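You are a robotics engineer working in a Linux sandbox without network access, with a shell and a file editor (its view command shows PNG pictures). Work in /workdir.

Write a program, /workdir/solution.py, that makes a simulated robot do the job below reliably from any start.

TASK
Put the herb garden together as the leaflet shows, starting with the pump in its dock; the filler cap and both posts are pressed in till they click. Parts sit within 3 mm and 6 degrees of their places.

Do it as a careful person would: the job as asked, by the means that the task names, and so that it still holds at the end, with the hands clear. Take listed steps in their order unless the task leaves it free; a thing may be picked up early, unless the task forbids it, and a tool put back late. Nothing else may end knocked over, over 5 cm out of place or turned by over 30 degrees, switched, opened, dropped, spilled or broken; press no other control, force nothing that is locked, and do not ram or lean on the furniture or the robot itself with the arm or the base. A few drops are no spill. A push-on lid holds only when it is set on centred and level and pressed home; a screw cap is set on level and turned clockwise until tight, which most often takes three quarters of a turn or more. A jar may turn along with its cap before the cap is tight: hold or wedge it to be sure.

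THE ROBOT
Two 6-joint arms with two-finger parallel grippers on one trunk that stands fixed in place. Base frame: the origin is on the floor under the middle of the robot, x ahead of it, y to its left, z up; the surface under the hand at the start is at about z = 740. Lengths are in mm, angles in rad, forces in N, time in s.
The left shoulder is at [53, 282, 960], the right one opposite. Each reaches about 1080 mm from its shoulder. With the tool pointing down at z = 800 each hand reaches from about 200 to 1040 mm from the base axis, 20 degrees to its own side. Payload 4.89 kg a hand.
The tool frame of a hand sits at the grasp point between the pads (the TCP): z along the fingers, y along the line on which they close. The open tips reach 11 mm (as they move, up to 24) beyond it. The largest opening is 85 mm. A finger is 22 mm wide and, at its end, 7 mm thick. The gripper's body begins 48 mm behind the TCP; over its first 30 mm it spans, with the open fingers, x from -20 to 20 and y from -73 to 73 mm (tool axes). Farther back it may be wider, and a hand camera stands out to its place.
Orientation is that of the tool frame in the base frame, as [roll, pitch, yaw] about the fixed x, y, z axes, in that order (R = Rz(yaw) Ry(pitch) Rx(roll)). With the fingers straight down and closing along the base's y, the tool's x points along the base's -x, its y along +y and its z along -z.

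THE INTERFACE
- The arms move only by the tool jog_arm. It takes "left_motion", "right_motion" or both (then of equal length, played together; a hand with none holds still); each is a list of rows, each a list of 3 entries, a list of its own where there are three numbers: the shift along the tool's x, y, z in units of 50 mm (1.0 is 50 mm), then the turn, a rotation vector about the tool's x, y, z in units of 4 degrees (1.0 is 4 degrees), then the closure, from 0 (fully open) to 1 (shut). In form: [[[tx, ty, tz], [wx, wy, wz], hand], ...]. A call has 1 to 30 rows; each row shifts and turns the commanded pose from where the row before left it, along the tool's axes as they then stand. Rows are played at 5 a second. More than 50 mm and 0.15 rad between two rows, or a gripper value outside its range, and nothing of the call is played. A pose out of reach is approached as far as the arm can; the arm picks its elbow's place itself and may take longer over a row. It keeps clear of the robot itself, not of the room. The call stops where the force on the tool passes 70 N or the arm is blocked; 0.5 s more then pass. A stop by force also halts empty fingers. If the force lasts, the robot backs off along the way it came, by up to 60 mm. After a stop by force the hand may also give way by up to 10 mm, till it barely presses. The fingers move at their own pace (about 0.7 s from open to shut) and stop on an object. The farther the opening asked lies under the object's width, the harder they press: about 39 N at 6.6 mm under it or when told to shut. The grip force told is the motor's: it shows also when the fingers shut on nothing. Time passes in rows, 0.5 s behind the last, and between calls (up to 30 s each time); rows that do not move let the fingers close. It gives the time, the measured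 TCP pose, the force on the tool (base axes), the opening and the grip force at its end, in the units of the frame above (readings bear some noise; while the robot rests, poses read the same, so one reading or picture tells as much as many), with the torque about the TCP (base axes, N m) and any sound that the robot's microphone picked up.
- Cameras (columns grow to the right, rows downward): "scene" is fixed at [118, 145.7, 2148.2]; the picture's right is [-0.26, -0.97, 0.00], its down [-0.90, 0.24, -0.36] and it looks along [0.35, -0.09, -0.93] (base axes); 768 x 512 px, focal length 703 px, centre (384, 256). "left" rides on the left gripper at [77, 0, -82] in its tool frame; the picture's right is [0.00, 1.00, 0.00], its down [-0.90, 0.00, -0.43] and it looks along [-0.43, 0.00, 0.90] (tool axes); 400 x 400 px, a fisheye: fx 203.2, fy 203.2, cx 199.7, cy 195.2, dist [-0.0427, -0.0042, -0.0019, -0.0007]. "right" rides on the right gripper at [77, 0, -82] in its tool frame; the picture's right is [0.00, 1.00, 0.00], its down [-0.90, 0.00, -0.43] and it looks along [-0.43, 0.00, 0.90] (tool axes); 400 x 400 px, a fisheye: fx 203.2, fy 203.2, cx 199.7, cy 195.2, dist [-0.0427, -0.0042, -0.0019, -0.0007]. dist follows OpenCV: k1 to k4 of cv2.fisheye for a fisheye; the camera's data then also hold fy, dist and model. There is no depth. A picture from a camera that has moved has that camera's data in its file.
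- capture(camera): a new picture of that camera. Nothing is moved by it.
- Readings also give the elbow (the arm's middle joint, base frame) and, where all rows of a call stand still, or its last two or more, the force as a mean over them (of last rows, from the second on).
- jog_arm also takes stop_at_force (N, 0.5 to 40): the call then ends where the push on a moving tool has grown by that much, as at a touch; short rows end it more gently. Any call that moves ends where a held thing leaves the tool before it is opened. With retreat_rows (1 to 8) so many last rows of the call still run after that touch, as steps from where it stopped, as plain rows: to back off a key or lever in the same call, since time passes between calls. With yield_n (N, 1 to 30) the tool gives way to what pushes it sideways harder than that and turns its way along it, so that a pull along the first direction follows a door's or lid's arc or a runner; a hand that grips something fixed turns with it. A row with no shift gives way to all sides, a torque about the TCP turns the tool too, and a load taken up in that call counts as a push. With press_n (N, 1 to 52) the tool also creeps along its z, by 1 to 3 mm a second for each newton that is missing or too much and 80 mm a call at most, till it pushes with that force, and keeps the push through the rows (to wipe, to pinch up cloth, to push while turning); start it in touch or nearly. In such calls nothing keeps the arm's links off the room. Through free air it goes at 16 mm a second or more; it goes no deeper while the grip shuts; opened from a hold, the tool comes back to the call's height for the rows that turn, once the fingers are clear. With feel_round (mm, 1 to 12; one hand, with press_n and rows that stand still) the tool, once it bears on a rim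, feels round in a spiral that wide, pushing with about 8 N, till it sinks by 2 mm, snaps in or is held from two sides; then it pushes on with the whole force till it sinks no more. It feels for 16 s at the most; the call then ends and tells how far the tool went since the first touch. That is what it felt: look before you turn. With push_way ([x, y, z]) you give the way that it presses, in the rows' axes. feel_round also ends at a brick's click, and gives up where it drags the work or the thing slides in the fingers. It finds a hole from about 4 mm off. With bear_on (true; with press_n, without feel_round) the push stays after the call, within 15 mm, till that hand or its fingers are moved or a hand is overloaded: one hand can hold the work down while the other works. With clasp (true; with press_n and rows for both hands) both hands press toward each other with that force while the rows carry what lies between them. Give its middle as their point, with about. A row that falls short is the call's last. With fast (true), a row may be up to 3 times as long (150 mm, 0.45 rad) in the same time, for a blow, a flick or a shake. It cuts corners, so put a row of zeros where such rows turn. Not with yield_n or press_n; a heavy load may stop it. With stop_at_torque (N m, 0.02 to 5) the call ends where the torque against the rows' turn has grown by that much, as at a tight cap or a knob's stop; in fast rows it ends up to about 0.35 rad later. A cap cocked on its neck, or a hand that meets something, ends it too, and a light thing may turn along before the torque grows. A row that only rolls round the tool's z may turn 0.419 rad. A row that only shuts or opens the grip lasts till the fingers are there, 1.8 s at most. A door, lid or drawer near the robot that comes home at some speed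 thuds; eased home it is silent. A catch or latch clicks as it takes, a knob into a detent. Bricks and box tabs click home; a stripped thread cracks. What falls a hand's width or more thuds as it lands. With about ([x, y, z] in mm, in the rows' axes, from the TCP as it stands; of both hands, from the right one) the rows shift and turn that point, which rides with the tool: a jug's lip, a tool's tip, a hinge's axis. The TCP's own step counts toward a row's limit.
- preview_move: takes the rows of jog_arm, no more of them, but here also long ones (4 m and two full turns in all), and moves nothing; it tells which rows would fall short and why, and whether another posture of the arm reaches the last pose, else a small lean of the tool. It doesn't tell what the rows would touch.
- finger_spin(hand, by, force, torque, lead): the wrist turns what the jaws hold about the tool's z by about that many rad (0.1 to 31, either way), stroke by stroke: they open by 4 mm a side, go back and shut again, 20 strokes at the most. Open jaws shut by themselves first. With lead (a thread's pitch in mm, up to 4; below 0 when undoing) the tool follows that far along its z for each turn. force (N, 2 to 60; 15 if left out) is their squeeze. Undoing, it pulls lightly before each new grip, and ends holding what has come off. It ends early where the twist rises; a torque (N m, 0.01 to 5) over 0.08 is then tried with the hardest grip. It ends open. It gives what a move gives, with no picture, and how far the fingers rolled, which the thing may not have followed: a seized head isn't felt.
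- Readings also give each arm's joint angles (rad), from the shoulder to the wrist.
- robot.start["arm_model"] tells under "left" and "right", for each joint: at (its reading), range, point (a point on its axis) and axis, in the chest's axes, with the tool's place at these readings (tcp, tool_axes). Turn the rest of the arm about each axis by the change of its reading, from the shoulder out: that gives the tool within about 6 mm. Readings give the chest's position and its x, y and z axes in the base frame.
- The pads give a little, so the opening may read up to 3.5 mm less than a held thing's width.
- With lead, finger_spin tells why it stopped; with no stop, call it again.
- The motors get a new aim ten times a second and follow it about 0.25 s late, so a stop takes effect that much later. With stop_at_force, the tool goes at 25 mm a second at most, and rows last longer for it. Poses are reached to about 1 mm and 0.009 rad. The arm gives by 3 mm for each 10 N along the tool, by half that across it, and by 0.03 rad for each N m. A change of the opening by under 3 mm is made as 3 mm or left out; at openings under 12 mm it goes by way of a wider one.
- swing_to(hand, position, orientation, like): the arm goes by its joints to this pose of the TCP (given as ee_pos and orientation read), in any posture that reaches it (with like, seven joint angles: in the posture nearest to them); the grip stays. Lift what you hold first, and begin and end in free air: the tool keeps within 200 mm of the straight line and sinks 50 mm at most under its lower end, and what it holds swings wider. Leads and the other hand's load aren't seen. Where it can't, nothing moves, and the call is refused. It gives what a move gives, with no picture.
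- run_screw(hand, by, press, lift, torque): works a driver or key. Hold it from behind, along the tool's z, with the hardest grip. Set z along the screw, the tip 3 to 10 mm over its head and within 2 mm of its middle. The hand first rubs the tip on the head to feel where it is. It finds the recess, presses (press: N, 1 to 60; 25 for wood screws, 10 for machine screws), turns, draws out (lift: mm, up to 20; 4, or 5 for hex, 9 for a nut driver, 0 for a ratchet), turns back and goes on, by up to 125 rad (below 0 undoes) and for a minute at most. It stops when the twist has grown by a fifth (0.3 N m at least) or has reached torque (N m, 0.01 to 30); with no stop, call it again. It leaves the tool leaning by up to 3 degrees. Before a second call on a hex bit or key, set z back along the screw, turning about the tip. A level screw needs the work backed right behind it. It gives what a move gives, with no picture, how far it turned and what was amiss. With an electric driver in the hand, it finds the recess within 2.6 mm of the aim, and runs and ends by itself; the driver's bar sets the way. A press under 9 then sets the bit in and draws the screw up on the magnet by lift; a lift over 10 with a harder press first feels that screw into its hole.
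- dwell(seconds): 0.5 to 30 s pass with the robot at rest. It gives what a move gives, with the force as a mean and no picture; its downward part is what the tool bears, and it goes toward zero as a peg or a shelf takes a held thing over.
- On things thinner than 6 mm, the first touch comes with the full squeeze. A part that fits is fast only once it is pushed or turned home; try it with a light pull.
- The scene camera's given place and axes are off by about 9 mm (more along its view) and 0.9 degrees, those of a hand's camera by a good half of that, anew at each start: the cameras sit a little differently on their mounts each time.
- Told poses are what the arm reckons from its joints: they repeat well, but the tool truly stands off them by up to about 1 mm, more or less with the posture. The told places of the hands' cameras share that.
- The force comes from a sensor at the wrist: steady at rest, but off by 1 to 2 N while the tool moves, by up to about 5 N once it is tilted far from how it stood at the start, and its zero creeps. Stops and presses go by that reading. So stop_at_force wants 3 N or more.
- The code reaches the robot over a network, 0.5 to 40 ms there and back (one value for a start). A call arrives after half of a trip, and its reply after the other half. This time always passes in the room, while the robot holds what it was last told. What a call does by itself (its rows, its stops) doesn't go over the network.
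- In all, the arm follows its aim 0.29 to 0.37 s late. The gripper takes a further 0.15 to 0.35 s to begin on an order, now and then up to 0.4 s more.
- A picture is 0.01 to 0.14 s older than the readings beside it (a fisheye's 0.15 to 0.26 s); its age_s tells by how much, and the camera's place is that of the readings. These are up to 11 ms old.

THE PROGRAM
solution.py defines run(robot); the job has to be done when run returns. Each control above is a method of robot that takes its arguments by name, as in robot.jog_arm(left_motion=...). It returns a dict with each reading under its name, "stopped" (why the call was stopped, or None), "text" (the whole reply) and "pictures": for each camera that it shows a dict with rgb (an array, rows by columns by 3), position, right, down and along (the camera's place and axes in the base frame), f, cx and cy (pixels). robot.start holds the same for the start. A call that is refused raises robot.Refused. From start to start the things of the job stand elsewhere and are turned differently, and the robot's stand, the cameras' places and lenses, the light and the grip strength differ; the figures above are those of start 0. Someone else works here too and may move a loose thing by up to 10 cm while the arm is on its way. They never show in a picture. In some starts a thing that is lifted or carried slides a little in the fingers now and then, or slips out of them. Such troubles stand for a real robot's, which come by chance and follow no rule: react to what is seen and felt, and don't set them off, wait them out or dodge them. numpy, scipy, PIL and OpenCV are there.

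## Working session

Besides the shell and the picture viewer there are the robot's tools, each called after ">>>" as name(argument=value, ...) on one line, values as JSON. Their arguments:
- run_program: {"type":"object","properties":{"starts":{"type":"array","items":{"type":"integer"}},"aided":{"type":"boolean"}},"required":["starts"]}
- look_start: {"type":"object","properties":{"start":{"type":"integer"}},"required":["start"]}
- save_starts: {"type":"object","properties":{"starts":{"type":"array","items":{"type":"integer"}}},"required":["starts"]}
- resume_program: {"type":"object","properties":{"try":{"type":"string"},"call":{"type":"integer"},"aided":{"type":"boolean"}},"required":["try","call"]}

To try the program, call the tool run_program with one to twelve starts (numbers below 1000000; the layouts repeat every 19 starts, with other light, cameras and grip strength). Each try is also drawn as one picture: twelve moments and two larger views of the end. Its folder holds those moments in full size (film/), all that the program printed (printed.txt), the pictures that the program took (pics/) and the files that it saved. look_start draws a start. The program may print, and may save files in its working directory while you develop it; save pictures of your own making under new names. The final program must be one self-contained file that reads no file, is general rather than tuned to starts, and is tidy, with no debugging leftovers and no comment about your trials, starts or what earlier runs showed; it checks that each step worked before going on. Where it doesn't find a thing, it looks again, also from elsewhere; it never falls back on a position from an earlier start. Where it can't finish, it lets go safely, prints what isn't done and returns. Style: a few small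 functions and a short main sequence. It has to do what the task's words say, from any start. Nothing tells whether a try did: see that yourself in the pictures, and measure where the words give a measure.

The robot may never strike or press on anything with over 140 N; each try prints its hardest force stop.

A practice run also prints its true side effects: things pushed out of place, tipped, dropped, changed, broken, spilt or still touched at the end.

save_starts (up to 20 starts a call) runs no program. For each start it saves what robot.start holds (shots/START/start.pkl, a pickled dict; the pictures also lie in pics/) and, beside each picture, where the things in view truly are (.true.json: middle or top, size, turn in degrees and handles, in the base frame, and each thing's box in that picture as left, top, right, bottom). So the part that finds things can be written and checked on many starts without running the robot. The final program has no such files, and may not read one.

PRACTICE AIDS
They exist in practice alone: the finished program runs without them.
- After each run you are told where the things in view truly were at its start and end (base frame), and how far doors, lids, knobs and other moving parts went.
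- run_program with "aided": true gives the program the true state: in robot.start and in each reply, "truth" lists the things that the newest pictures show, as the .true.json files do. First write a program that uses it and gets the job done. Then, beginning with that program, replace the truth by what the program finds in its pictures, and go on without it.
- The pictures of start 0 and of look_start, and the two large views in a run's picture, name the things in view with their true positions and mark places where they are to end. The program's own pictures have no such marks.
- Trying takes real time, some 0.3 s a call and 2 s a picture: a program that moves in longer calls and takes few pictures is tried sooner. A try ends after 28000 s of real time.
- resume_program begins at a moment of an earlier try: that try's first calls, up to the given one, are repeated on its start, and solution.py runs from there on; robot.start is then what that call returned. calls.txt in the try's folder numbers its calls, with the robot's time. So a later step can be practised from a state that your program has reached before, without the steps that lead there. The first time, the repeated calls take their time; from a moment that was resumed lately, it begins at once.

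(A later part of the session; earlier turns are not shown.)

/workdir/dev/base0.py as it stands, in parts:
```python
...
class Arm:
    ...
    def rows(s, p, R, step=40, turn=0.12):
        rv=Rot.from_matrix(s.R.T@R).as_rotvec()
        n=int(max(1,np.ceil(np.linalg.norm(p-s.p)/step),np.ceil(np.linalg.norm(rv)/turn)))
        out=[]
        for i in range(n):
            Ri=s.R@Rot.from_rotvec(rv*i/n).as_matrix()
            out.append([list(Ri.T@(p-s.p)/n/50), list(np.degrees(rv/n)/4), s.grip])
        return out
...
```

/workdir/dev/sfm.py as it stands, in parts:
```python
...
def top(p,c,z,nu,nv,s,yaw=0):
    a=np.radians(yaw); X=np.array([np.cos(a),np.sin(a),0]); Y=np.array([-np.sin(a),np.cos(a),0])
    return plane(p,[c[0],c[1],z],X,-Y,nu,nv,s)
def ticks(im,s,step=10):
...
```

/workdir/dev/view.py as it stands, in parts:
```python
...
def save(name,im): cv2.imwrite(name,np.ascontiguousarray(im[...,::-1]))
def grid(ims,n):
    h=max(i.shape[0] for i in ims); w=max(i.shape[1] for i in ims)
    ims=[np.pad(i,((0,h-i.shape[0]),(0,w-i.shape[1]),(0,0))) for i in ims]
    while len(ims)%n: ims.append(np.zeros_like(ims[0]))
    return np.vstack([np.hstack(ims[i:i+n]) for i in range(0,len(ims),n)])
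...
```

>>> run_program(starts=[0,3,4,9,11,13,14,16], aided=true)

```text
start 0: the program ran to its end; ended at 316 s after 233 calls; force stops 0; side effects: none; picture: runs/007_start0/film.png
truly, at the start (base frame, mm): water pump middle [565.0, 415.0, 769.0], turned 3.0 degrees; grow deck middle [702.0, 249.0, 760.0], turned 3.0 degrees; grow basket middle [571.0, -220.0, 768.0], turned 114.0 degrees; peat pellet middle [597.0, -336.0, 771.0], turned -92.0 degrees; sprout dome middle [594.0, -424.0, 761.0], turned -92.0 degrees; grow basket middle [680.0, -251.0, 768.0], turned -92.0 degrees; peat pellet middle [677.0, -339.0, 771.0], turned -92.0 degrees; sprout dome middle [674.0, -427.0, 761.0], turned -92.0 degrees; grow basket middle [753.0, -270.0, 768.0], turned 92.0 degrees; peat pellet middle [727.0, -351.0, 771.0], turned 152.0 degrees; sprout dome middle [754.0, -429.0, 761.0], turned -92.0 degrees; grow basket middle [818.0, -233.0, 768.0], turned -51.0 degrees; peat pellet middle [841.0, -372.0, 771.0], turned -104.0 degrees; sprout dome middle [837.0, -448.0, 761.0], turned -111.0 degrees; float stick middle [704.0, 421.0, 784.0], turned -87.0 degrees; light bar middle [697.0, 367.0, 752.0], turned 3.0 degrees
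truly, at the end (base frame, mm): water pump middle [565.0, 415.0, 769.0], turned 3.0 degrees; grow deck middle [702.0, 249.0, 760.0], turned 3.0 degrees; grow basket middle [571.0, -220.0, 768.0], turned 102.0 degrees; peat pellet middle [597.0, -336.0, 771.0], turned -92.0 degrees; sprout dome middle [594.0, -424.0, 761.0], turned -92.0 degrees; grow basket middle [680.0, -250.0, 768.0], turned -92.0 degrees; peat pellet middle [676.0, -339.0, 771.0], turned -92.0 degrees; sprout dome middle [674.0, -427.0, 761.0], turned -93.0 degrees; grow basket middle [752.0, -270.0, 768.0], turned 91.0 degrees; peat pellet middle [727.0, -350.0, 771.0], turned 152.0 degrees; sprout dome middle [754.0, -428.0, 761.0], turned -92.0 degrees; grow basket middle [818.0, -233.0, 768.0], turned -51.0 degrees; peat pellet middle [840.0, -372.0, 771.0], turned -105.0 degrees; sprout dome middle [837.0, -448.0, 761.0], turned -111.0 degrees; float stick middle [704.0, 421.0, 784.0], turned -87.0 degrees; light bar middle [697.0, 367.0, 752.0], turned 3.0 degrees
[-0.5  0.3 -0.3] [-0.  -0.3 -0.1] [ 0.1 -0.3 -0.1]
track 1 [1.6 1.3 0.6] [-0.2 -0.1 -0.6] [-0.2 -0.1 -0.6]
track 1 [-2.2  0.1  0.7] [-0.4 -0.5 -0.1] [-0.4 -0.5 -0.2]
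track 0.4 [ 0.4 -0.2  0.7] [ 0.1 -0.1 -0.1] [ 0.1 -0.1 -0. ]
track 0.4 [-0.5 -0.3  0.4] [ 0.6  0.1 -0.4] [ 0.6  0.1 -0.5]
track 0.4 [0.  0.8 0.1] [-0.4 -0.4 -0.2] [-0.4 -0.4 -0.3]
track 0.4 [-0.3 -0.2 -0.4] [-0.1 -0.2  0.2] [-0.1 -0.2  0.2]
track 0.4 [-0.5  0.3  0.2] [ 0.4 -0.5 -0. ] [ 0.4 -0.5 -0. ]
track 0.4 [ 0.5 -0.3  0.7] [-0.1 -0.3  0.4] [-0.1 -0.3  0.3]
track 0.4 [-0.1  0.6 -0.2] [-0.  -0.9  0.5] [-0.  -0.9  0.5]
track 0.4 [-0.3  0.1  0.4] [ 0.3 -1.   0. ] [ 0.3 -1.   0.1]
grow basket 37.4 [-1, 0, 0] 1 [0, 0, 0] 0 [0, 0, 0] 0 [0, 0, -1] 0 [0, 0, -1] 0
stopped stopped in row 1 (right hand): the force on the tool changed by as much as was asked; the commanded pose now lies on the row's line, as far along as the tool got
grow basket 38.1 [0, 0, -1] 0 [0, 0, 0] 1 [0, 0, -1] 0 [-1, 1, -1] 0 [0, 1, 0] 0
grow basket 38.1 [-1, 0, -1] 0 [-1, 0, -1] 0 [-1, 0, 0] 0 [0, 0, -1] 0 [0, 0, 0] 0
grow basket 38.1 [0, 0, 0] 0 [0, 1, 0] 0 [1, 0, 0] 0 [0, 0, 0] 0 [0, 0, 0] 0
peat pellet 26.6 [0, 0, 1] 0 [0, 0, 0] 0 [-1, 0, 0] 0 [0, 0, 0] 0 [0, 0, 0] 0
peat pellet 26.6 [0, 0, 0] 1 [-1, 0, 0] 1 [0, 0, 0] 1 [0, 0, 0] 1 [-1, -1, 0] 1
peat pellet 26.6 [0, 0, 0] 0 [1, 0, 0] 0 [1, 0, 0] 0 [0, 0, 0] 0 [0, 0, 0] 0
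peat pellet 25.9 [0, 0, 0] 1 [0, 0, 0] 1 [-1, 0, 0] 1 [0, 1, 0] 0 [-1, 1, 0] 0
sprout dome 42.2 [0, 0, 1] 0 [0, 0, 0] 0 [-1, 0, 0] 0 [-1, 0, 0] 0 [0, 0, 0] 0
stopped stopped in row 1 (right hand): the force on the tool changed by as much as was asked; the commanded pose now lies on the row's line, as far along as the tool got
sprout dome 42.2 [0, 0, 0] 0 [1, 0, 0] 0 [0, 0, 0] 0 [0, 0, 0] 0 [1, 0, 0] 0
sprout dome 42.2 [-1, 0, 0] 1 [0, 0, 1] 0 [0, 1, 0] 0 [0, 0, 1] 0 [0, 0, 1] 0
stopped stopped in row 4 (right hand): the arm was blocked; the commanded pose is now the measured one
stopped stopped in row 3 (right hand): the arm was blocked; the commanded pose is now the measured one
stopped stopped in row 3 (right hand): the arm was blocked; the commanded pose is now the measured one
stopped stopped in row 2 (right hand): the arm was blocked; the commanded pose is now the measured one
stopped stopped in row 3 (right hand): the arm was blocked (forearm on something outside); the commanded pose is now the measured one
sprout dome 0.0 [0, 0, -15] 0 [0, 0, -100] 0 [21, -255, -83] 0 [-1, -1, -100] 0 [0, 0, -20] 0

start 3: the program ran to its end; ended at 250 s after 169 calls; force stops 0; side effects: none; picture: runs/007_start3/film.png
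truly, at the start (base frame, mm): water pump middle [555.0, 526.0, 769.0], turned -1.0 degrees; grow deck middle [683.0, 352.0, 760.0], turned -1.0 degrees; grow basket middle [591.0, -200.0, 768.0], turned -108.0 degrees; peat pellet middle [556.0, -273.0, 771.0], turned -159.0 degrees; sprout dome middle [625.0, -269.0, 761.0], turned -164.0 degrees; grow basket middle [661.0, -191.0, 768.0], turned 130.0 degrees; peat pellet middle [690.0, -258.0, 771.0], turned -70.0 degrees; sprout dome middle [665.0, -339.0, 761.0], turned -87.0 degrees; grow basket middle [801.0, -191.0, 768.0], turned -1.0 degrees; peat pellet middle [740.0, -273.0, 771.0], turned -176.0 degrees; sprout dome middle [756.0, -360.0, 761.0], turned -68.0 degrees; grow basket middle [812.0, -121.0, 768.0], turned 94.0 degrees; peat pellet middle [819.0, -242.0, 771.0], turned -87.0 degrees; sprout dome middle [825.0, -330.0, 761.0], turned -87.0 degrees; float stick middle [722.0, 516.0, 784.0], turned -89.0 degrees; light bar middle [685.0, 471.0, 752.0], turned -1.0 degrees
truly, at the end (base frame, mm): water pump middle [555.0, 526.0, 769.0], turned -1.0 degrees; grow deck middle [683.0, 352.0, 760.0], turned -1.0 degrees; grow basket middle [591.0, -199.0, 768.0], turned -108.0 degrees; peat pellet middle [556.0, -273.0, 771.0], turned -159.0 degrees; sprout dome middle [625.0, -269.0, 761.0], turned -164.0 degrees; grow basket middle [661.0, -190.0, 768.0], turned 131.0 degrees; peat pellet middle [689.0, -258.0, 771.0], turned -71.0 degrees; sprout dome middle [664.0, -339.0, 761.0], turned -86.0 degrees; grow basket middle [800.0, -191.0, 768.0], turned -1.0 degrees; peat pellet middle [740.0, -273.0, 771.0], turned -176.0 degrees; sprout dome middle [756.0, -360.0, 761.0], turned -68.0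 degrees; grow basket middle [812.0, -121.0, 768.0], turned 95.0 degrees; peat pellet middle [820.0, -242.0, 771.0], turned -86.0 degrees; sprout dome middle [825.0, -330.0, 761.0], turned -87.0 degrees; float stick middle [722.0, 516.0, 784.0], turned -89.0 degrees; light bar middle [685.0, 471.0, 752.0], turned -1.0 degrees
grow basket 36.0 [-1, 0, 0] 0 [-1, 0, 0] 1 [0, -1, 0] 1 [0, 0, 0] 1 [0, 0, 0] 0
grow basket 37.6 [0, 0, 0] 0 [0, -1, 0] 0 [0, 0, 0] 0 [0, -1, 0] 1 [0, 0, 0] 0
grow basket 36.4 [0, 0, 0] 0 [0, 0, 0] 0 [0, 0, -1] 0 [0, 1, 0] 0 [0, 0, -1] 0
grow basket 37.6 [0, 1, 0] 0 [0, 0, 0] 0 [0, 0, 0] 0 [0, 0, 0] 0 [0, 0, 0] 0
peat pellet 26.4 [0, 0, 0] 0 [0, 0, 0] 0 [0, 0, 0] 0 [0, 0, 0] 0 [0, 0, 0] 0
peat pellet 26.4 [0, 0, 0] 0 [0, 0, 0] 0 [0, 0, 0] 0 [1, 0, 0] 0 [0, 0, 0] 0
peat pellet 26.8 [0, 0, 0] 1 [-1, 0, 0] 1 [0, -1, 0] 0 [0, 0, 0] 1 [0, 0, 0] 0
peat pellet 26.8 [-1, 0, 0] 1 [-2, 0, 1] 1 [0, 1, 1] 0 [-1, 0, 0] 0 [-1, 0, 0] 1
sprout dome 42.0 [0, 0, 0] 1 [0, 0, 1] 1 [0, 0, 0] 0 [0, -1, 1] 0 [0, 0, 1] 1
sprout dome 42.0 [0, 0, 0] 0 [0, 1, 0] 1 [0, 0, -1] 0 [0, 0, -1] 0 [0, 0, 0] 0
stopped stopped in row 3 (right hand): the arm was blocked (forearm on something outside); the commanded pose is now the measured one
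stopped stopped in row 2 (right hand): the arm was blocked (forearm on something outside); the commanded pose is now the measured one
stopped stopped in row 3 (right hand): the arm was blocked (forearm on something outside); the commanded pose is now the measured one
stopped stopped in row 3 (right hand): the arm was blocked; the commanded pose is now the measured one
stopped stopped in row 1 (right hand): the arm was blocked (forearm on something outside); the commanded pose is now the measured one
sprout dome 0.0 [0, 0, -15] 0 [0, 0, -101] 0 [-83, -73, -56] 0 [-1, 0, -100] 0 [0, 0, -20] 0
stopped stopped in row 4 (right hand): the arm was blocked; the commanded pose is now the measured one
stopped stopped in row 3 (right hand): the arm was blocked; the commanded pose is now the measured one
stopped stopped in row 3 (right hand): the arm was blocked (forearm on something outside); the commanded pose is now the measured one
stopped stopped in row 3 (right hand): the arm was blocked; the commanded pose is now the measured one
stopped stopped in row 2 (right hand): the arm was blocked (forearm on something outside); the commanded pose is now the measured one
sprout dome 0.0 [0, 0, -15] 0 [0, 0, -99] 0 [-43, -85, -78] 0 [0, 1, -99] 0 [0, 0, -21] 0

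start 4: the program ran to its end; ended at 271 s after 169 calls; force stops 0; side effects: none; picture: runs/007_start4/film.png
truly, at the start (base frame, mm): water pump middle [605.0, 340.0, 769.0], turned 4.0 degrees; grow deck middle [745.0, 177.0, 760.0], turned 4.0 degrees; grow basket middle [624.0, -392.0, 768.0], turned -118.0 degrees; peat pellet middle [659.0, -468.0, 771.0], turned 79.0 degrees; sprout dome middle [640.0, -529.0, 761.0], turned -90.0 degrees; grow basket middle [735.0, -329.0, 768.0], turned -81.0 degrees; peat pellet middle [756.0, -463.0, 771.0], turned 173.0 degrees; sprout dome middle [720.0, -529.0, 761.0], turned -90.0 degrees; grow basket middle [800.0, -353.0, 768.0], turned -90.0 degrees; peat pellet middle [824.0, -440.0, 771.0], turned -143.0 degrees; sprout dome middle [800.0, -529.0, 761.0], turned -90.0 degrees; grow basket middle [864.0, -319.0, 768.0], turned -165.0 degrees; peat pellet middle [882.0, -415.0, 771.0], turned -27.0 degrees; sprout dome middle [880.0, -529.0, 761.0], turned -90.0 degrees; float stick middle [770.0, 355.0, 784.0], turned -113.0 degrees; light bar middle [738.0, 295.0, 752.0], turned 4.0 degrees
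truly, at the end (base frame, mm): water pump middle [605.0, 340.0, 769.0], turned 4.0 degrees; grow deck middle [745.0, 177.0, 760.0], turned 4.0 degrees; grow basket middle [624.0, -392.0, 768.0], turned -117.0 degrees; peat pellet middle [659.0, -467.0, 771.0], turned 78.0 degrees; sprout dome middle [640.0, -529.0, 761.0], turned -90.0 degrees; grow basket middle [735.0, -328.0, 768.0], turned -81.0 degrees; peat pellet middle [755.0, -462.0, 771.0], turned 172.0 degrees; sprout dome middle [720.0, -529.0, 761.0], turned -90.0 degrees; grow basket middle [800.0, -353.0, 768.0], turned -90.0 degrees; peat pellet middle [824.0, -439.0, 771.0], turned -142.0 degrees; sprout dome middle [800.0, -529.0, 761.0], turned -90.0 degrees; grow basket middle [864.0, -319.0, 768.0], turned -166.0 degrees; peat pellet middle [882.0, -414.0, 771.0], turned -27.0 degrees; sprout dome middle [880.0, -529.0, 761.0], turned -90.0 degrees; float stick middle [770.0, 355.0, 784.0], turned -113.0 degrees; light bar middle [738.0, 295.0, 752.0], turned 4.0 degrees
grow basket 37.7 [0, 0, 0] 0 [0, 0, 0] 0 [0, 0, 0] 0 [1, 0, -1] 0 [0, 0, -1] 0
grow basket 37.7 [0, 0, 0] 0 [0, 1, -1] 0 [0, 1, 0] 0 [0, 1, 0] 0 [0, 0, -1] 0
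grow basket 38.0 [0, 0, 0] 0 [0, 0, -1] 0 [0, 0, 0] 0 [0, 0, -1] 0 [0, 1, 0] 0
grow basket 38.0 [0, 0, 0] 1 [0, 0, 0] 0 [0, 0, -1] 1 [0, 0, 0] 0 [0, 0, 0] 1
peat pellet 26.4 [0, 0, 0] 1 [0, 0, 0] 1 [0, 0, 0] 1 [0, 0, 0] 1 [0, 0, 0] 0
peat pellet 26.7 [0, 0, 0] 0 [0, 0, 0] 1 [-1, -1, 0] 0 [0, 0, -1] 0 [0, 0, 0] 0
stopped stopped in row 1 (right hand): the force on the tool changed by as much as was asked; the commanded pose now lies on the row's line, as far along as the tool got
peat pellet 26.7 [0, -1, 0] 1 [0, 0, 0] 0 [0, 0, 0] 0 [0, 0, 0] 0 [0, 0, 0] 0
peat pellet 26.7 [0, 0, 0] 0 [-1, 1, 0] 0 [-1, 0, 0] 0 [-1, 1, 0] 0 [0, 1, 0] 0
sprout dome 42.0 [0, 0, 1] 0 [0, 0, 1] 0 [0, 0, 1] 0 [0, 0, 0] 0 [0, 0, 0] 0
sprout dome 42.0 [0, 0, 0] 0 [-1, 0, 0] 1 [-1, 1, 0] 0 [0, 0, 0] 0 [0, 0, -1] 0
sprout dome 42.0 [0, 0, 1] 0 [0, 0, 1] 0 [0, -1, 0] 0 [0, 0, 1] 0 [0, 0, 1] 0
sprout dome 42.0 [0, -1, 0] 0 [0, -1, 0] 0 [0, -1, 1] 0 [0, -1, 1] 0 [0, -1, 0] 0

start 9: the program ran to its end; ended at 237 s after 166 calls; force stops 0; side effects: none; picture: runs/007_start9/film.png
truly, at the start (base frame, mm): water pump middle [612.0, 373.0, 769.0], turned 3.0 degrees; grow deck middle [750.0, 208.0, 760.0], turned 3.0 degrees; grow basket middle [631.0, -343.0, 768.0], turned -98.0 degrees; peat pellet middle [659.0, -429.0, 771.0], turned -80.0 degrees; sprout dome middle [640.0, -479.0, 761.0], turned -90.0 degrees; grow basket middle [720.0, -303.0, 768.0], turned -90.0 degrees; peat pellet middle [720.0, -363.0, 771.0], turned 107.0 degrees; sprout dome middle [717.0, -451.0, 761.0], turned 95.0 degrees; grow basket middle [815.0, -300.0, 768.0], turned 109.0 degrees; peat pellet middle [797.0, -423.0, 771.0], turned -4.0 degrees; sprout dome middle [800.0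, -479.0, 761.0], turned -90.0 degrees; grow basket middle [900.0, -323.0, 768.0], turned 175.0 degrees; peat pellet middle [880.0, -391.0, 771.0], turned -90.0 degrees; sprout dome middle [866.0, -506.0, 761.0], turned -108.0 degrees; float stick middle [745.0, 401.0, 784.0], turned -165.0 degrees; light bar middle [744.0, 327.0, 752.0], turned 3.0 degrees
truly, at the end (base frame, mm): water pump middle [612.0, 373.0, 769.0], turned 3.0 degrees; grow deck middle [750.0, 208.0, 760.0], turned 3.0 degrees; grow basket middle [631.0, -344.0, 768.0], turned -98.0 degrees; peat pellet middle [660.0, -429.0, 771.0], turned -79.0 degrees; sprout dome middle [640.0, -480.0, 761.0], turned -90.0 degrees; grow basket middle [720.0, -303.0, 768.0], turned -90.0 degrees; peat pellet middle [720.0, -363.0, 771.0], turned 106.0 degrees; sprout dome middle [717.0, -451.0, 761.0], turned 96.0 degrees; grow basket middle [815.0, -299.0, 768.0], turned 108.0 degrees; peat pellet middle [795.0, -397.0, 765.0], turned -3.0 degrees; sprout dome middle [800.0, -479.0, 761.0], turned -99.0 degrees; grow basket middle [900.0, -323.0, 768.0], turned 176.0 degrees; peat pellet middle [880.0, -392.0, 771.0], turned -90.0 degrees; sprout dome middle [866.0, -506.0, 761.0], turned -108.0 degrees; float stick middle [745.0, 401.0, 784.0], turned -165.0 degrees; light bar middle [744.0, 327.0, 752.0], turned 3.0 degrees
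, 0] 0 [0, 0, -1] 0 [0, 0, 0] 1 [0, 0, -1] 0
grow basket 38.1 [0, 0, 0] 0 [0, 0, 0] 0 [0, 0, -1] 0 [0, 0, -1] 0 [0, 0, 0] 0
grow basket 35.9 [0, 0, 0] 1 [1, 0, 0] 0 [0, 0, 0] 0 [0, 0, 0] 0 [0, 1, -1] 0
stopped stopped in row 1 (right hand): the force on the tool changed by as much as was asked; the commanded pose now lies on the row's line, as far along as the tool got
grow basket 36.6 [0, 0, -1] 1 [0, 0, 0] 0 [1, 0, -1] 0 [0, 0, 0] 0 [0, 0, 0] 1
peat pellet 26.3 [0, 0, 0] 1 [0, -1, 0] 0 [1, 0, 0] 0 [1, -1, 0] 1 [0, 0, 0] 0
peat pellet 25.9 [0, 0, 0] 0 [0, 0, 0] 0 [0, -1, 0] 0 [1, -1, 0] 0 [0, 0, 1] 0
peat pellet 26.6 [0, 0, 0] 0 [0, 0, 0] 0 [0, 0, 0] 0 [0, 0, 0] 0 [0, 0, 0] 0
peat pellet 26.6 [0, -1, 0] 1 [0, -1, 0] 1 [0, 0, 0] 1 [0, -1, -1] 1 [0, -1, 0] 1
sprout dome 42.9 [0, 0, 0] 1 [0, 0, -1] 1 [0, -1, -1] 1 [0, -1, -1] 0 [0, -1, 0] 1
sprout dome 42.9 [0, 0, -1] 0 [0, 0, -1] 0 [0, 0, 0] 0 [1, 1, 0] 0 [1, 0, 0] 0
stopped stopped in row 1 (right hand): the force on the tool changed by as much as was asked; the commanded pose now lies on the row's line, as far along as the tool got
MOVED h25 peat pellet (794.0, -398.0, 765.0) 80 hand [ 800.5 -478.2  801.2] t 205.1 gone [(797.0, -423.0, 771.0)]
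sprout dome 42.9 [1, 0, 0] 0 [1, 0, 0] 0 [0, 0, 0] 0 [0, -1, 0] 0 [0, -1, 1] 0
stopped stopped in row 3 (right hand): the arm was blocked; the commanded pose is now the measured one
stopped stopped in row 3 (right hand): the arm was blocked; the commanded pose is now the measured one
stopped stopped in row 3 (right hand): the arm was blocked; the commanded pose is now the measured one
stopped stopped in row 3 (right hand): the arm was blocked; the commanded pose is now the measured one
stopped stopped in row 2 (right hand): the arm was blocked (forearm on something outside); the commanded pose is now the measured one
stopped stopped in row 3 (right hand): the arm was blocked (forearm on something outside); the commanded pose is now the measured one
LOST 232.4 [ 866.  -490.6  837.5] 0.0  N
chest position: [-0.0, -0.2, 960.1]
chest axes: [[1.0, 0.0, 0.0], [0.0, 1.0, -0.0001], [0.0, 0.0001, 1.0]]
hardest press of base, trunk or arm so far: 72 N
stops so far: 6
stopped in row 3 (right hand): the arm was blocked (forearm on something outside); the commanded pose is now the measured one
{'name': 'sprout dome', 'centre': [866.0, -506.0, 761.0], 'size': [46.0, 46.0, 35.0], 'yaw': -108.0, 'tilt': 0, 'foot_top_z': [744.0, 779.0]}
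sprout dome 0.0 [0, -1, -15] 0 [0, -2, -32] 0

start 11: the program ran to its end; ended at 232 s after 163 calls; force stops 0; side effects: upright freezer door is still touched; picture: runs/007_start11/film.png
truly, at the start (base frame, mm): water pump middle [575.0, 507.0, 769.0], turned -3.0 degrees; grow deck middle [695.0, 328.0, 760.0], turned -3.0 degrees; grow basket middle [605.0, -241.0, 768.0], turned -161.0 degrees; peat pellet middle [563.0, -319.0, 771.0], turned 122.0 degrees; sprout dome middle [596.0, -390.0, 761.0], turned -86.0 degrees; grow basket middle [678.0, -184.0, 768.0], turned -54.0 degrees; peat pellet middle [750.0, -267.0, 771.0], turned -43.0 degrees; sprout dome middle [676.0, -385.0, 761.0], turned -86.0 degrees; grow basket middle [743.0, -203.0, 768.0], turned -86.0 degrees; peat pellet middle [718.0, -322.0, 771.0], turned -103.0 degrees; sprout dome middle [756.0, -379.0, 761.0], turned -86.0 degrees; grow basket middle [823.0, -198.0, 768.0], turned -86.0 degrees; peat pellet middle [682.0, -269.0, 771.0], turned 10.0 degrees; sprout dome middle [836.0, -373.0, 761.0], turned -86.0 degrees; float stick middle [692.0, 498.0, 784.0], turned -112.0 degrees; light bar middle [702.0, 447.0, 752.0], turned -3.0 degrees
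truly, at the end (base frame, mm): water pump middle [575.0, 507.0, 769.0], turned -3.0 degrees; grow deck middle [695.0, 328.0, 760.0], turned -3.0 degrees; grow basket middle [604.0, -241.0, 768.0], turned -161.0 degrees; peat pellet middle [564.0, -319.0, 771.0], turned 123.0 degrees; sprout dome middle [596.0, -390.0, 761.0], turned -85.0 degrees; grow basket middle [678.0, -184.0, 768.0], turned -54.0 degrees; peat pellet middle [750.0, -266.0, 771.0], turned -44.0 degrees; sprout dome middle [676.0, -385.0, 761.0], turned -85.0 degrees; grow basket middle [744.0, -203.0, 768.0], turned -87.0 degrees; peat pellet middle [718.0, -322.0, 771.0], turned -104.0 degrees; sprout dome middle [753.0, -374.0, 761.0], turned -84.0 degrees; grow basket middle [823.0, -198.0, 768.0], turned -86.0 degrees; peat pellet middle [681.0, -269.0, 771.0], turned 11.0 degrees; sprout dome middle [834.0, -369.0, 761.0], turned -85.0 degrees; float stick middle [692.0, 498.0, 784.0], turned -112.0 degrees; light bar middle [702.0, 447.0, 752.0], turned -3.0 degrees
ut dome 43.2 [0, 0, 0] 1 [0, 0, 0] 0 [0, -1, 0] 0 [1, -1, -1] 0 [1, 0, 0] 0
sprout dome 43.2 [0, 1, -1] 1 [0, 1, -1] 0 [1, 0, 0] 0 [0, 1, -1] 0 [0, 0, 0] 0
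stopped stopped in row 4 (right hand): the arm was blocked; the commanded pose is now the measured one
stopped stopped in row 3 (right hand): the arm was blocked; the commanded pose is now the measured one
stopped stopped in row 3 (right hand): the arm was blocked; the commanded pose is now the measured one
stopped stopped in row 3 (right hand): the arm was blocked; the commanded pose is now the measured one
stopped stopped in row 2 (right hand): the arm was blocked (forearm on something outside); the commanded pose is now the measured one
LOST 211.9 [ 753.4 -373.7  792.6] 43.2 est position: [0.1, 0.2, 960.0]
chest axes: [[1.0, -0.0001, 0.0], [0.0001, 1.0, -0.0003], [0.0, 0.0003, 1.0]]
hardest press of base, trunk or arm so far: 53 N
stops so far: 5
stopped in row 2 (right hand): the arm was blocked (forearm on something outside); the commanded pose is now the measured one
{'name': 'sprout dome', 'centre': [752.0, -374.0, 774.0], 'size': [46.0, 46.0, 35.0], 'yaw': -85.0, 'tilt': 1, 'foot_top_z': [756.0, 792.0]}
sprout dome 43.2 [0, 0, 0] 1 [-1, 0, -1] 1
stopped stopped in row 3 (right hand): the arm was blocked; the commanded pose is now the measured one
stopped stopped in row 3 (right hand): the arm was blocked; the commanded pose is now the measured one
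stopped stopped in row 2 (right hand): the arm was blocked; the commanded pose is now the measured one
stopped stopped in row 3 (right hand): the arm was blocked; the commanded pose is now the measured one
stopped stopped in row 2 (right hand): the arm was blocked; the commanded pose is now the measured one
stopped stopped in row 3 (right hand): the arm was blocked (forearm on something outside); the commanded pose is now the measured one
LOST 227.7 [ 834.9 -368.9  799.8] 43.2 ion: [-0.0, 0.2, 959.9]
chest axes: [[1.0, -0.0001, 0.0001], [0.0001, 1.0, -0.0004], [-0.0001, 0.0004, 1.0]]
hardest press of base, trunk or arm so far: 53 N
stops so far: 11
stopped in row 3 (right hand): the arm was blocked (forearm on something outside); the commanded pose is now the measured one
{'name': 'sprout dome', 'centre': [834.0, -369.0, 781.0], 'size': [46.0, 46.0, 35.0], 'yaw': -86.0, 'tilt': 1, 'foot_top_z': [763.0, 799.0]}
sprout dome 43.2 [0, 0, 1] 1 [0, 0, 0] 1
stopped stopped in row 3 (right hand): the arm was blocked; the commanded pose is now the measured one

start 13: the program ran to its end; ended at 261 s after 169 calls; force stops 0; side effects: none; picture: runs/007_start13/film.png
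truly, at the start (base frame, mm): water pump middle [572.0, 399.0, 769.0], turned -2.0 degrees; grow deck middle [697.0, 223.0, 760.0], turned -2.0 degrees; grow basket middle [570.0, -307.0, 768.0], turned 80.0 degrees; peat pellet middle [622.0, -418.0, 771.0], turned 104.0 degrees; sprout dome middle [566.0, -498.0, 761.0], turned 145.0 degrees; grow basket middle [670.0, -308.0, 768.0], turned -91.0 degrees; peat pellet middle [719.0, -392.0, 771.0], turned -132.0 degrees; sprout dome middle [675.0, -503.0, 761.0], turned 130.0 degrees; grow basket middle [743.0, -337.0, 768.0], turned -172.0 degrees; peat pellet middle [843.0, -435.0, 771.0], turned 18.0 degrees; sprout dome middle [753.0, -467.0, 761.0], turned 146.0 degrees; grow basket middle [816.0, -297.0, 768.0], turned -67.0 degrees; peat pellet middle [809.0, -380.0, 771.0], turned 12.0 degrees; sprout dome middle [826.0, -488.0, 761.0], turned -91.0 degrees; float stick middle [712.0, 395.0, 784.0], turned -92.0 degrees; light bar middle [701.0, 342.0, 752.0], turned -2.0 degrees
truly, at the end (base frame, mm): water pump middle [572.0, 399.0, 769.0], turned -2.0 degrees; grow deck middle [697.0, 223.0, 760.0], turned -2.0 degrees; grow basket middle [570.0, -306.0, 768.0], turned 81.0 degrees; peat pellet middle [622.0, -418.0, 771.0], turned 105.0 degrees; sprout dome middle [566.0, -498.0, 761.0], turned 144.0 degrees; grow basket middle [669.0, -308.0, 768.0], turned -91.0 degrees; peat pellet middle [718.0, -392.0, 771.0], turned -132.0 degrees; sprout dome middle [675.0, -503.0, 761.0], turned 131.0 degrees; grow basket middle [742.0, -337.0, 768.0], turned -175.0 degrees; peat pellet middle [843.0, -434.0, 771.0], turned 17.0 degrees; sprout dome middle [753.0, -467.0, 761.0], turned 145.0 degrees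; grow basket middle [815.0, -297.0, 768.0], turned -68.0 degrees; peat pellet middle [810.0, -379.0, 771.0], turned 13.0 degrees; sprout dome middle [826.0, -488.0, 761.0], turned -91.0 degrees; float stick middle [712.0, 395.0, 784.0], turned -92.0 degrees; light bar middle [701.0, 342.0, 752.0], turned -2.0 degrees
grow basket 37.8 [-1, 0, -1] 0 [-1, 0, 0] 0 [0, 0, -1] 0 [-1, -1, 0] 0 [-1, 0, 0] 0
grow basket 38.1 [-1, 0, 0] 0 [-1, 0, 0] 0 [0, 0, 0] 0 [0, 0, 0] 0 [-1, 0, 0] 0
grow basket 37.1 [0, 0, 0] 1 [0, 0, 0] 0 [0, 0, -1] 0 [0, 0, 0] 1 [0, 0, 0] 0
grow basket 36.8 [0, 0, 0] 0 [0, 0, 0] 1 [0, 0, 0] 0 [0, 1, 0] 0 [0, 0, -1] 0
peat pellet 25.9 [0, 0, 0] 0 [0, 0, -1] 0 [0, 0, 0] 0 [0, 0, 1] 0 [1, 1, 0] 0
peat pellet 26.2 [-1, 0, 0] 1 [-1, 0, 0] 1 [0, 0, 0] 1 [0, 0, 0] 1 [0, 0, 0] 1
peat pellet 26.2 [0, 0, 0] 0 [0, 0, 0] 0 [0, 1, 0] 0 [0, 0, 0] 0 [0, 1, 0] 0
peat pellet 26.2 [0, 0, 0] 1 [0, 0, 0] 0 [0, 0, -1] 0 [0, 0, 0] 1 [0, 1, 0] 1
sprout dome 41.3 [0, 0, -1] 1 [0, 0, -1] 0 [0, 0, -1] 0 [0, 0, 0] 0 [0, 0, -1] 1
sprout dome 41.6 [-1, 0, 0] 1 [0, 0, -1] 1 [0, 0, 0] 1 [-1, 0, -1] 1 [-1, 0, 0] 1
sprout dome 41.3 [0, -1, 0] 1 [1, -1, 0] 0 [0, 0, 0] 0 [0, -1, 0] 0 [0, 0, 1] 0
sprout dome 41.9 [0, 0, -1] 0 [0, 0, 0] 0 [0, 0, 0] 0 [0, 0, -1] 1 [-1, 0, -1] 0

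start 14: the program ran to its end; ended at 251 s after 170 calls; force stops 0; side effects: none; picture: runs/007_start14/film.png
truly, at the start (base frame, mm): water pump middle [582.0, 330.0, 769.0], turned 2.0 degrees; grow deck middle [718.0, 163.0, 760.0], turned 2.0 degrees; grow basket middle [612.0, -395.0, 768.0], turned 49.0 degrees; peat pellet middle [595.0, -504.0, 771.0], turned -89.0 degrees; sprout dome middle [592.0, -575.0, 761.0], turned -2.0 degrees; grow basket middle [676.0, -379.0, 768.0], turned -90.0 degrees; peat pellet middle [676.0, -467.0, 771.0], turned -90.0 degrees; sprout dome middle [673.0, -539.0, 761.0], turned 45.0 degrees; grow basket middle [773.0, -364.0, 768.0], turned 12.0 degrees; peat pellet middle [738.0, -449.0, 771.0], turned -128.0 degrees; sprout dome middle [756.0, -556.0, 761.0], turned -90.0 degrees; grow basket middle [836.0, -380.0, 768.0], turned -90.0 degrees; peat pellet middle [839.0, -494.0, 771.0], turned 9.0 degrees; sprout dome middle [845.0, -575.0, 761.0], turned -74.0 degrees; float stick middle [734.0, 352.0, 784.0], turned 17.0 degrees; light bar middle [714.0, 282.0, 752.0], turned 2.0 degrees
truly, at the end (base frame, mm): water pump middle [582.0, 330.0, 769.0], turned 2.0 degrees; grow deck middle [718.0, 163.0, 760.0], turned 2.0 degrees; grow basket middle [615.0, -364.0, 768.0], turned 48.0 degrees; peat pellet middle [595.0, -503.0, 771.0], turned -89.0 degrees; sprout dome middle [591.0, -575.0, 761.0], turned -2.0 degrees; grow basket middle [676.0, -379.0, 768.0], turned -90.0 degrees; peat pellet middle [676.0, -468.0, 771.0], turned -90.0 degrees; sprout dome middle [672.0, -539.0, 761.0], turned 45.0 degrees; grow basket middle [773.0, -364.0, 768.0], turned 12.0 degrees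; peat pellet middle [738.0, -450.0, 771.0], turned -128.0 degrees; sprout dome middle [756.0, -556.0, 761.0], turned -90.0 degrees; grow basket middle [835.0, -381.0, 768.0], turned -90.0 degrees; peat pellet middle [839.0, -494.0, 771.0], turned 9.0 degrees; sprout dome middle [845.0, -575.0, 761.0], turned -74.0 degrees; float stick middle [734.0, 352.0, 784.0], turned 17.0 degrees; light bar middle [714.0, 282.0, 752.0], turned 2.0 degrees
MOVED h50 grow basket (616.0, -365.0, 768.0) 0 hand [ 612.3 -395.2  852.8] t 5.1 gone [(612.0, -395.0, 768.0)]
grow basket 37.6 [0, 0, -1] 0 [0, 1, 0] 0 [0, 1, 0] 0 [0, 0, 0] 0 [0, 0, 0] 0
grow basket 38.0 [0, 0, -1] 0 [0, 0, 0] 0 [1, 0, -1] 0 [1, 0, 0] 0 [0, 1, 0] 0
stopped stopped in row 1 (right hand): the force on the tool changed by as much as was asked; the commanded pose now lies on the row's line, as far along as the tool got
grow basket 37.6 [0, 0, 0] 1 [-1, 0, 0] 0 [0, 0, 0] 0 [-1, 0, 0] 0 [0, -1, -1] 0
grow basket 38.0 [0, 0, 0] 1 [0, 1, 0] 0 [-1, 1, 0] 0 [0, 0, 0] 0 [0, 0, 0] 0
peat pellet 26.8 [0, 0, 0] 0 [0, 0, 0] 0 [0, 0, 0] 0 [0, 0, 0] 0 [0, 0, 0] 0
peat pellet 26.8 [0, 1, 0] 0 [0, 0, 0] 0 [0, 0, 0] 0 [-1, 0, 0] 0 [0, 1, 0] 0
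peat pellet 26.8 [0, 0, -1] 1 [-1, 0, 0] 1 [0, -1, 0] 1 [0, 0, 0] 1 [0, -1, 0] 0
stopped stopped in row 1 (right hand): the force on the tool changed by as much as was asked; the commanded pose now lies on the row's line, as far along as the tool got
peat pellet 26.4 [0, 1, 0] 1 [0, 0, 0] 0 [0, 0, 0] 1 [0, 0, 0] 0 [0, 0, 0] 1
sprout dome 42.8 [-1, 0, 0] 0 [-1, 0, -1] 0 [0, 0, 0] 0 [0, 0, -1] 0 [0, 0, 0] 0
sprout dome 42.4 [0, 0, 0] 1 [-1, 0, 0] 0 [0, 0, 0] 0 [-1, 0, 0] 0 [-1, 0, 0] 0
sprout dome 43.2 [-1, 0, -1] 0 [0, 0, 0] 0 [0, -1, 0] 0 [-1, 0, -1] 0 [0, 0, -1] 0
stopped stopped in row 3 (right hand): the arm was blocked; the commanded pose is now the measured one
stopped stopped in row 2 (right hand): the arm was blocked; the commanded pose is now the measured one
stopped stopped in row 2 (right hand): the arm was blocked; the commanded pose is now the measured one
stopped stopped in row 3 (right hand): the arm was blocked; the commanded pose is now the measured one
stopped stopped in row 2 (right hand): the arm was blocked (forearm on something outside); the commanded pose is now the measured one
stopped stopped in row 3 (right hand): the arm was blocked; the commanded pose is now the measured one
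LOST 246.2 [ 819.4 -550.4  854.8] 0.0 omething, up to 48 N
chest position: [-0.2, 0.4, 960.2]
chest axes: [[1.0, -0.0002, 0.0002], [0.0002, 1.0, -0.0005], [-0.0002, 0.0005, 1.0]]
hardest press of base, trunk or arm so far: 65 N
stops so far: 6
stopped in row 3 (right hand): the arm was blocked; the commanded pose is now the measured one
{'name': 'sprout dome', 'centre': [845.0, -575.0, 761.0], 'size': [46.0, 46.0, 35.0], 'yaw': -74.0, 'tilt': 0, 'foot_top_z': [744.0, 779.0]}
sprout dome 0.0 [-1, -2, -14] 0 [0, -4, -26] 0

start 16: the program ran to its end; ended at 245 s after 166 calls; force stops 0; side effects: none; picture: runs/007_start16/film.png
truly, at the start (base frame, mm): water pump middle [579.0, 525.0, 769.0], turned 1.0 degrees; grow deck middle [712.0, 356.0, 760.0], turned 1.0 degrees; grow basket middle [613.0, -157.0, 768.0], turned 31.0 degrees; peat pellet middle [595.0, -227.0, 771.0], turned -97.0 degrees; sprout dome middle [583.0, -310.0, 761.0], turned -45.0 degrees; grow basket middle [676.0, -161.0, 768.0], turned -89.0 degrees; peat pellet middle [676.0, -225.0, 771.0], turned -14.0 degrees; sprout dome middle [671.0, -285.0, 761.0], turned 8.0 degrees; grow basket middle [737.0, -161.0, 768.0], turned 92.0 degrees; peat pellet middle [756.0, -275.0, 771.0], turned -39.0 degrees; sprout dome middle [760.0, -336.0, 761.0], turned -89.0 degrees; grow basket middle [824.0, -131.0, 768.0], turned 12.0 degrees; peat pellet middle [842.0, -223.0, 771.0], turned -91.0 degrees; sprout dome middle [848.0, -325.0, 761.0], turned -168.0 degrees; float stick middle [719.0, 528.0, 784.0], turned -89.0 degrees; light bar middle [710.0, 475.0, 752.0], turned 1.0 degrees
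truly, at the end (base frame, mm): water pump middle [579.0, 525.0, 769.0], turned 1.0 degrees; grow deck middle [712.0, 356.0, 760.0], turned 1.0 degrees; grow basket middle [612.0, -156.0, 768.0], turned 33.0 degrees; peat pellet middle [596.0, -226.0, 771.0], turned -97.0 degrees; sprout dome middle [583.0, -309.0, 761.0], turned -44.0 degrees; grow basket middle [677.0, -161.0, 768.0], turned -89.0 degrees; peat pellet middle [676.0, -224.0, 771.0], turned -15.0 degrees; sprout dome middle [671.0, -285.0, 761.0], turned 8.0 degrees; grow basket middle [737.0, -160.0, 768.0], turned 91.0 degrees; peat pellet middle [756.0, -273.0, 771.0], turned -39.0 degrees; sprout dome middle [760.0, -335.0, 761.0], turned -89.0 degrees; grow basket middle [825.0, -131.0, 768.0], turned 11.0 degrees; peat pellet middle [842.0, -222.0, 771.0], turned -92.0 degrees; sprout dome middle [848.0, -325.0, 761.0], turned -168.0 degrees; float stick middle [719.0, 528.0, 784.0], turned -89.0 degrees; light bar middle [710.0, 475.0, 752.0], turned 1.0 degrees
0] 1 [0, 0, 0] 0 [1, 0, 0] 1
stopped stopped in row 1 (right hand): the force on the tool changed by as much as was asked; the commanded pose now lies on the row's line, as far along as the tool got
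peat pellet 26.0 [0, 0, 0] 0 [0, 0, 0] 1 [1, 0, 0] 0 [0, 0, 0] 1 [1, 1, 0] 0
peat pellet 26.4 [1, 0, 0] 0 [0, 0, 0] 0 [0, 0, 0] 0 [0, 0, 0] 0 [0, 0, 0] 0
peat pellet 26.7 [0, 0, 0] 0 [0, 0, 0] 0 [1, -1, 0] 0 [0, -1, 0] 0 [0, -1, 0] 0
sprout dome 41.5 [0, 0, 0] 0 [0, 0, -1] 0 [0, 1, 0] 0 [0, 0, 0] 0 [0, 0, 0] 0
sprout dome 41.9 [-1, -1, -1] 1 [-1, 0, 0] 1 [0, 0, 0] 1 [-1, -1, 0] 1 [-1, 0, -1] 0
stopped stopped in row 4 (right hand): the arm was blocked; the commanded pose is now the measured one
stopped stopped in row 3 (right hand): the arm was blocked; the commanded pose is now the measured one
stopped stopped in row 3 (right hand): the arm was blocked; the commanded pose is now the measured one
stopped stopped in row 2 (right hand): the arm was blocked; the commanded pose is now the measured one
stopped stopped in row 2 (right hand): the arm was blocked (forearm on something outside); the commanded pose is now the measured one
sprout dome 0.0 [0, 0, -14] 0 [0, 0, -100] 0 [8, -105, -57] 0 [0, 0, -100] 0 [1, 0, -20] 0
stopped stopped in row 3 (right hand): the arm was blocked; the commanded pose is now the measured one
stopped stopped in row 3 (right hand): the arm was blocked (forearm on something outside); the commanded pose is now the measured one
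stopped stopped in row 3 (right hand): the arm was blocked (forearm on something outside); the commanded pose is now the measured one
stopped stopped in row 2 (right hand): the arm was blocked; the commanded pose is now the measured one
stopped stopped in row 2 (right hand): the arm was blocked (forearm on something outside); the commanded pose is now the measured one
stopped stopped in row 3 (right hand): the arm was blocked (forearm on something outside); the commanded pose is now the measured one
LOST 240.2 [ 819.1 -306.7  861.3] 0.0 ion: [-0.1, 0.3, 960.1]
chest axes: [[1.0, -0.0001, 0.0001], [0.0001, 1.0, -0.0003], [-0.0001, 0.0003, 1.0]]
hardest press of base, trunk or arm so far: 61 N
stops so far: 11
stopped in row 3 (right hand): the arm was blocked (forearm on something outside); the commanded pose is now the measured one
{'name': 'sprout dome', 'centre': [848.0, -325.0, 761.0], 'size': [46.0, 46.0, 35.0], 'yaw': -168.0, 'tilt': 0, 'foot_top_z': [744.0, 779.0]}
sprout dome 0.0 [0, 0, -13] 0 [1, 0, -29] 0
```

```bash
cd /workdir; ls runs; grep track runs/007_start0/printed.txt
```

```text
002_start3
003_start0
004_start0
005_start0
006_start0
007_start0
007_start11
007_start13
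007_start14
007_start16
007_start3
007_start4
007_start9
track 30 [ 3.8 -4.  19.2] [ 0.3  0.4 -0.1] [ 0.3  0.4 -0.1]
track 30 [  3.1 -16.1  10.8] [-0.   0.  -0.3] [-0.   0.  -0.1]
track 30 [ 33.4  24.2 -18. ] [-0.3  0.3 -0.3] [-0.4  0.3 -0.2]
track 30 [-38.  -18.7   1.2] [-0.1  0.1 -0.6] [-0.   0.1 -0.6]
track 30 [-39.5  -3.7 -21.2] [-0.3 -0.1  0.1] [-0.3  0.  -0.1]
track 30 [-22.  -16.3  -9.5] [-0.4 -0.1 -0.1] [-0.3  0.  -0.1]
track 30 [12.3 31.3 -3.9] [-0.3 -0.2 -0.2] [-0.4 -0.3 -0.2]
track 30 [ 39.4 -19.2  10.1] [-0.1 -0.  -0.2] [-0.2  0.1 -0.1]
track 3 [ 2.7  0.3 -2.2] [-0.2  0.4  0. ] [-0.2  0.4  0.1]
track 3 [-2.8 -1.4  0.7] [ 0.2  0.3 -0.6] [ 0.2  0.3 -0.6]
track 3 [-3.  -0.6 -0.5] [ 0.1 -0.1 -0.2] [ 0.1 -0.1 -0.2]
track 3 [1.6 0.6 1.1] [-0.4  0.  -0.1] [-0.4 -0.1 -0. ]
track 3 [-2.  -0.4  2.4] [ 0.2 -0.4 -0.3] [ 0.2 -0.4 -0.4]
track 3 [ 4.5 -3.8  4.5] [ 0.   0.1 -0.6] [ 0.   0.1 -0.5]
track 3 [4.  2.3 0.8] [-0.4 -0.  -0.4] [-0.4 -0.  -0.4]
track 3 [-0.9  4.4  5.9] [-0.7  0.1  0. ] [-0.6 -0.   0. ]
track 1 [1.8 1.3 0.4] [ 0.   0.2 -0.3] [ 0.   0.1 -0.2]
track 1 [-1.2 -0.   0.7] [ 0.1 -0.2  0.2] [ 0.1 -0.2  0.2]
track 1 [-1.3  0.4  0.4] [ 0.4 -0.3 -0.2] [ 0.4 -0.4 -0.2]
track 1 [ 0.7 -1.2 -0.7] [-0.7 -0.1  0.3] [-0.7 -0.   0.3]
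track 1 [-0.4 -1.2  1.7] [-0.5  0.  -0.3] [-0.5  0.  -0.3]
track 1 [-0.5  0.3 -0.3] [-0.  -0.3 -0.1] [ 0.1 -0.3 -0.1]
track 1 [1.6 1.3 0.6] [-0.2 -0.1 -0.6] [-0.2 -0.1 -0.6]
track 1 [-2.2  0.1  0.7] [-0.4 -0.5 -0.1] [-0.4 -0.5 -0.2]
track 0.4 [ 0.4 -0.2  0.7] [ 0.1 -0.1 -0.1] [ 0.1 -0.1 -0. ]
track 0.4 [-0.5 -0.3  0.4] [ 0.6  0.1 -0.4] [ 0.6  0.1 -0.5]
track 0.4 [0.  0.8 0.1] [-0.4 -0.4 -0.2] [-0.4 -0.4 -0.3]
track 0.4 [-0.3 -0.2 -0.4] [-0.1 -0.2  0.2] [-0.1 -0.2  0.2]
track 0.4 [-0.5  0.3  0.2] [ 0.4 -0.5 -0. ] [ 0.4 -0.5 -0. ]
track 0.4 [ 0.5 -0.3  0.7] [-0.1 -0.3  0.4] [-0.1 -0.3  0.3]
track 0.4 [-0.1  0.6 -0.2] [-0.  -0.9  0.5] [-0.  -0.9  0.5]
track 0.4 [-0.3  0.1  0.4] [ 0.3 -1.   0. ] [ 0.3 -1.   0.1]
```

```bash
cd /workdir
cd dev; cat > room.py <<'EOF'
from fit1 import *
tk=pickle.load(open('tanks.pkl','rb'))
ims=[]
for s in (0,2,5,9,14,17):
    d=pickle.load(open(f'../shots/{s}/start.pkl','rb'))
    ims.append(ticks(top(d['pictures']['scene'],(tk[s][0],tk[s][1]-150),740,640,420,2.5,-90),2.5,100))
save('../tmp/a.png',grid(ims,2))
EOF
python3 room.py; cd ..; for s in 0 3 9 11 14 16; do grep -m1 -A0 "LOST" runs/007_start$s/printed.txt | cut -c1-100; done; grep -h "blocked" runs/007_start0/calls.txt | head -3 | cut -c1-300
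```

```text
LOST 232.4 [ 866.  -490.6  837.5] 0.0  N
LOST 211.9 [ 753.4 -373.7  792.6] 43.2 est position: [0.1, 0.2, 960.0]
LOST 246.2 [ 819.4 -550.4  854.8] 0.0 omething, up to 48 N
LOST 240.2 [ 819.1 -306.7  861.3] 0.0 ion: [-0.1, 0.3, 960.1]
```

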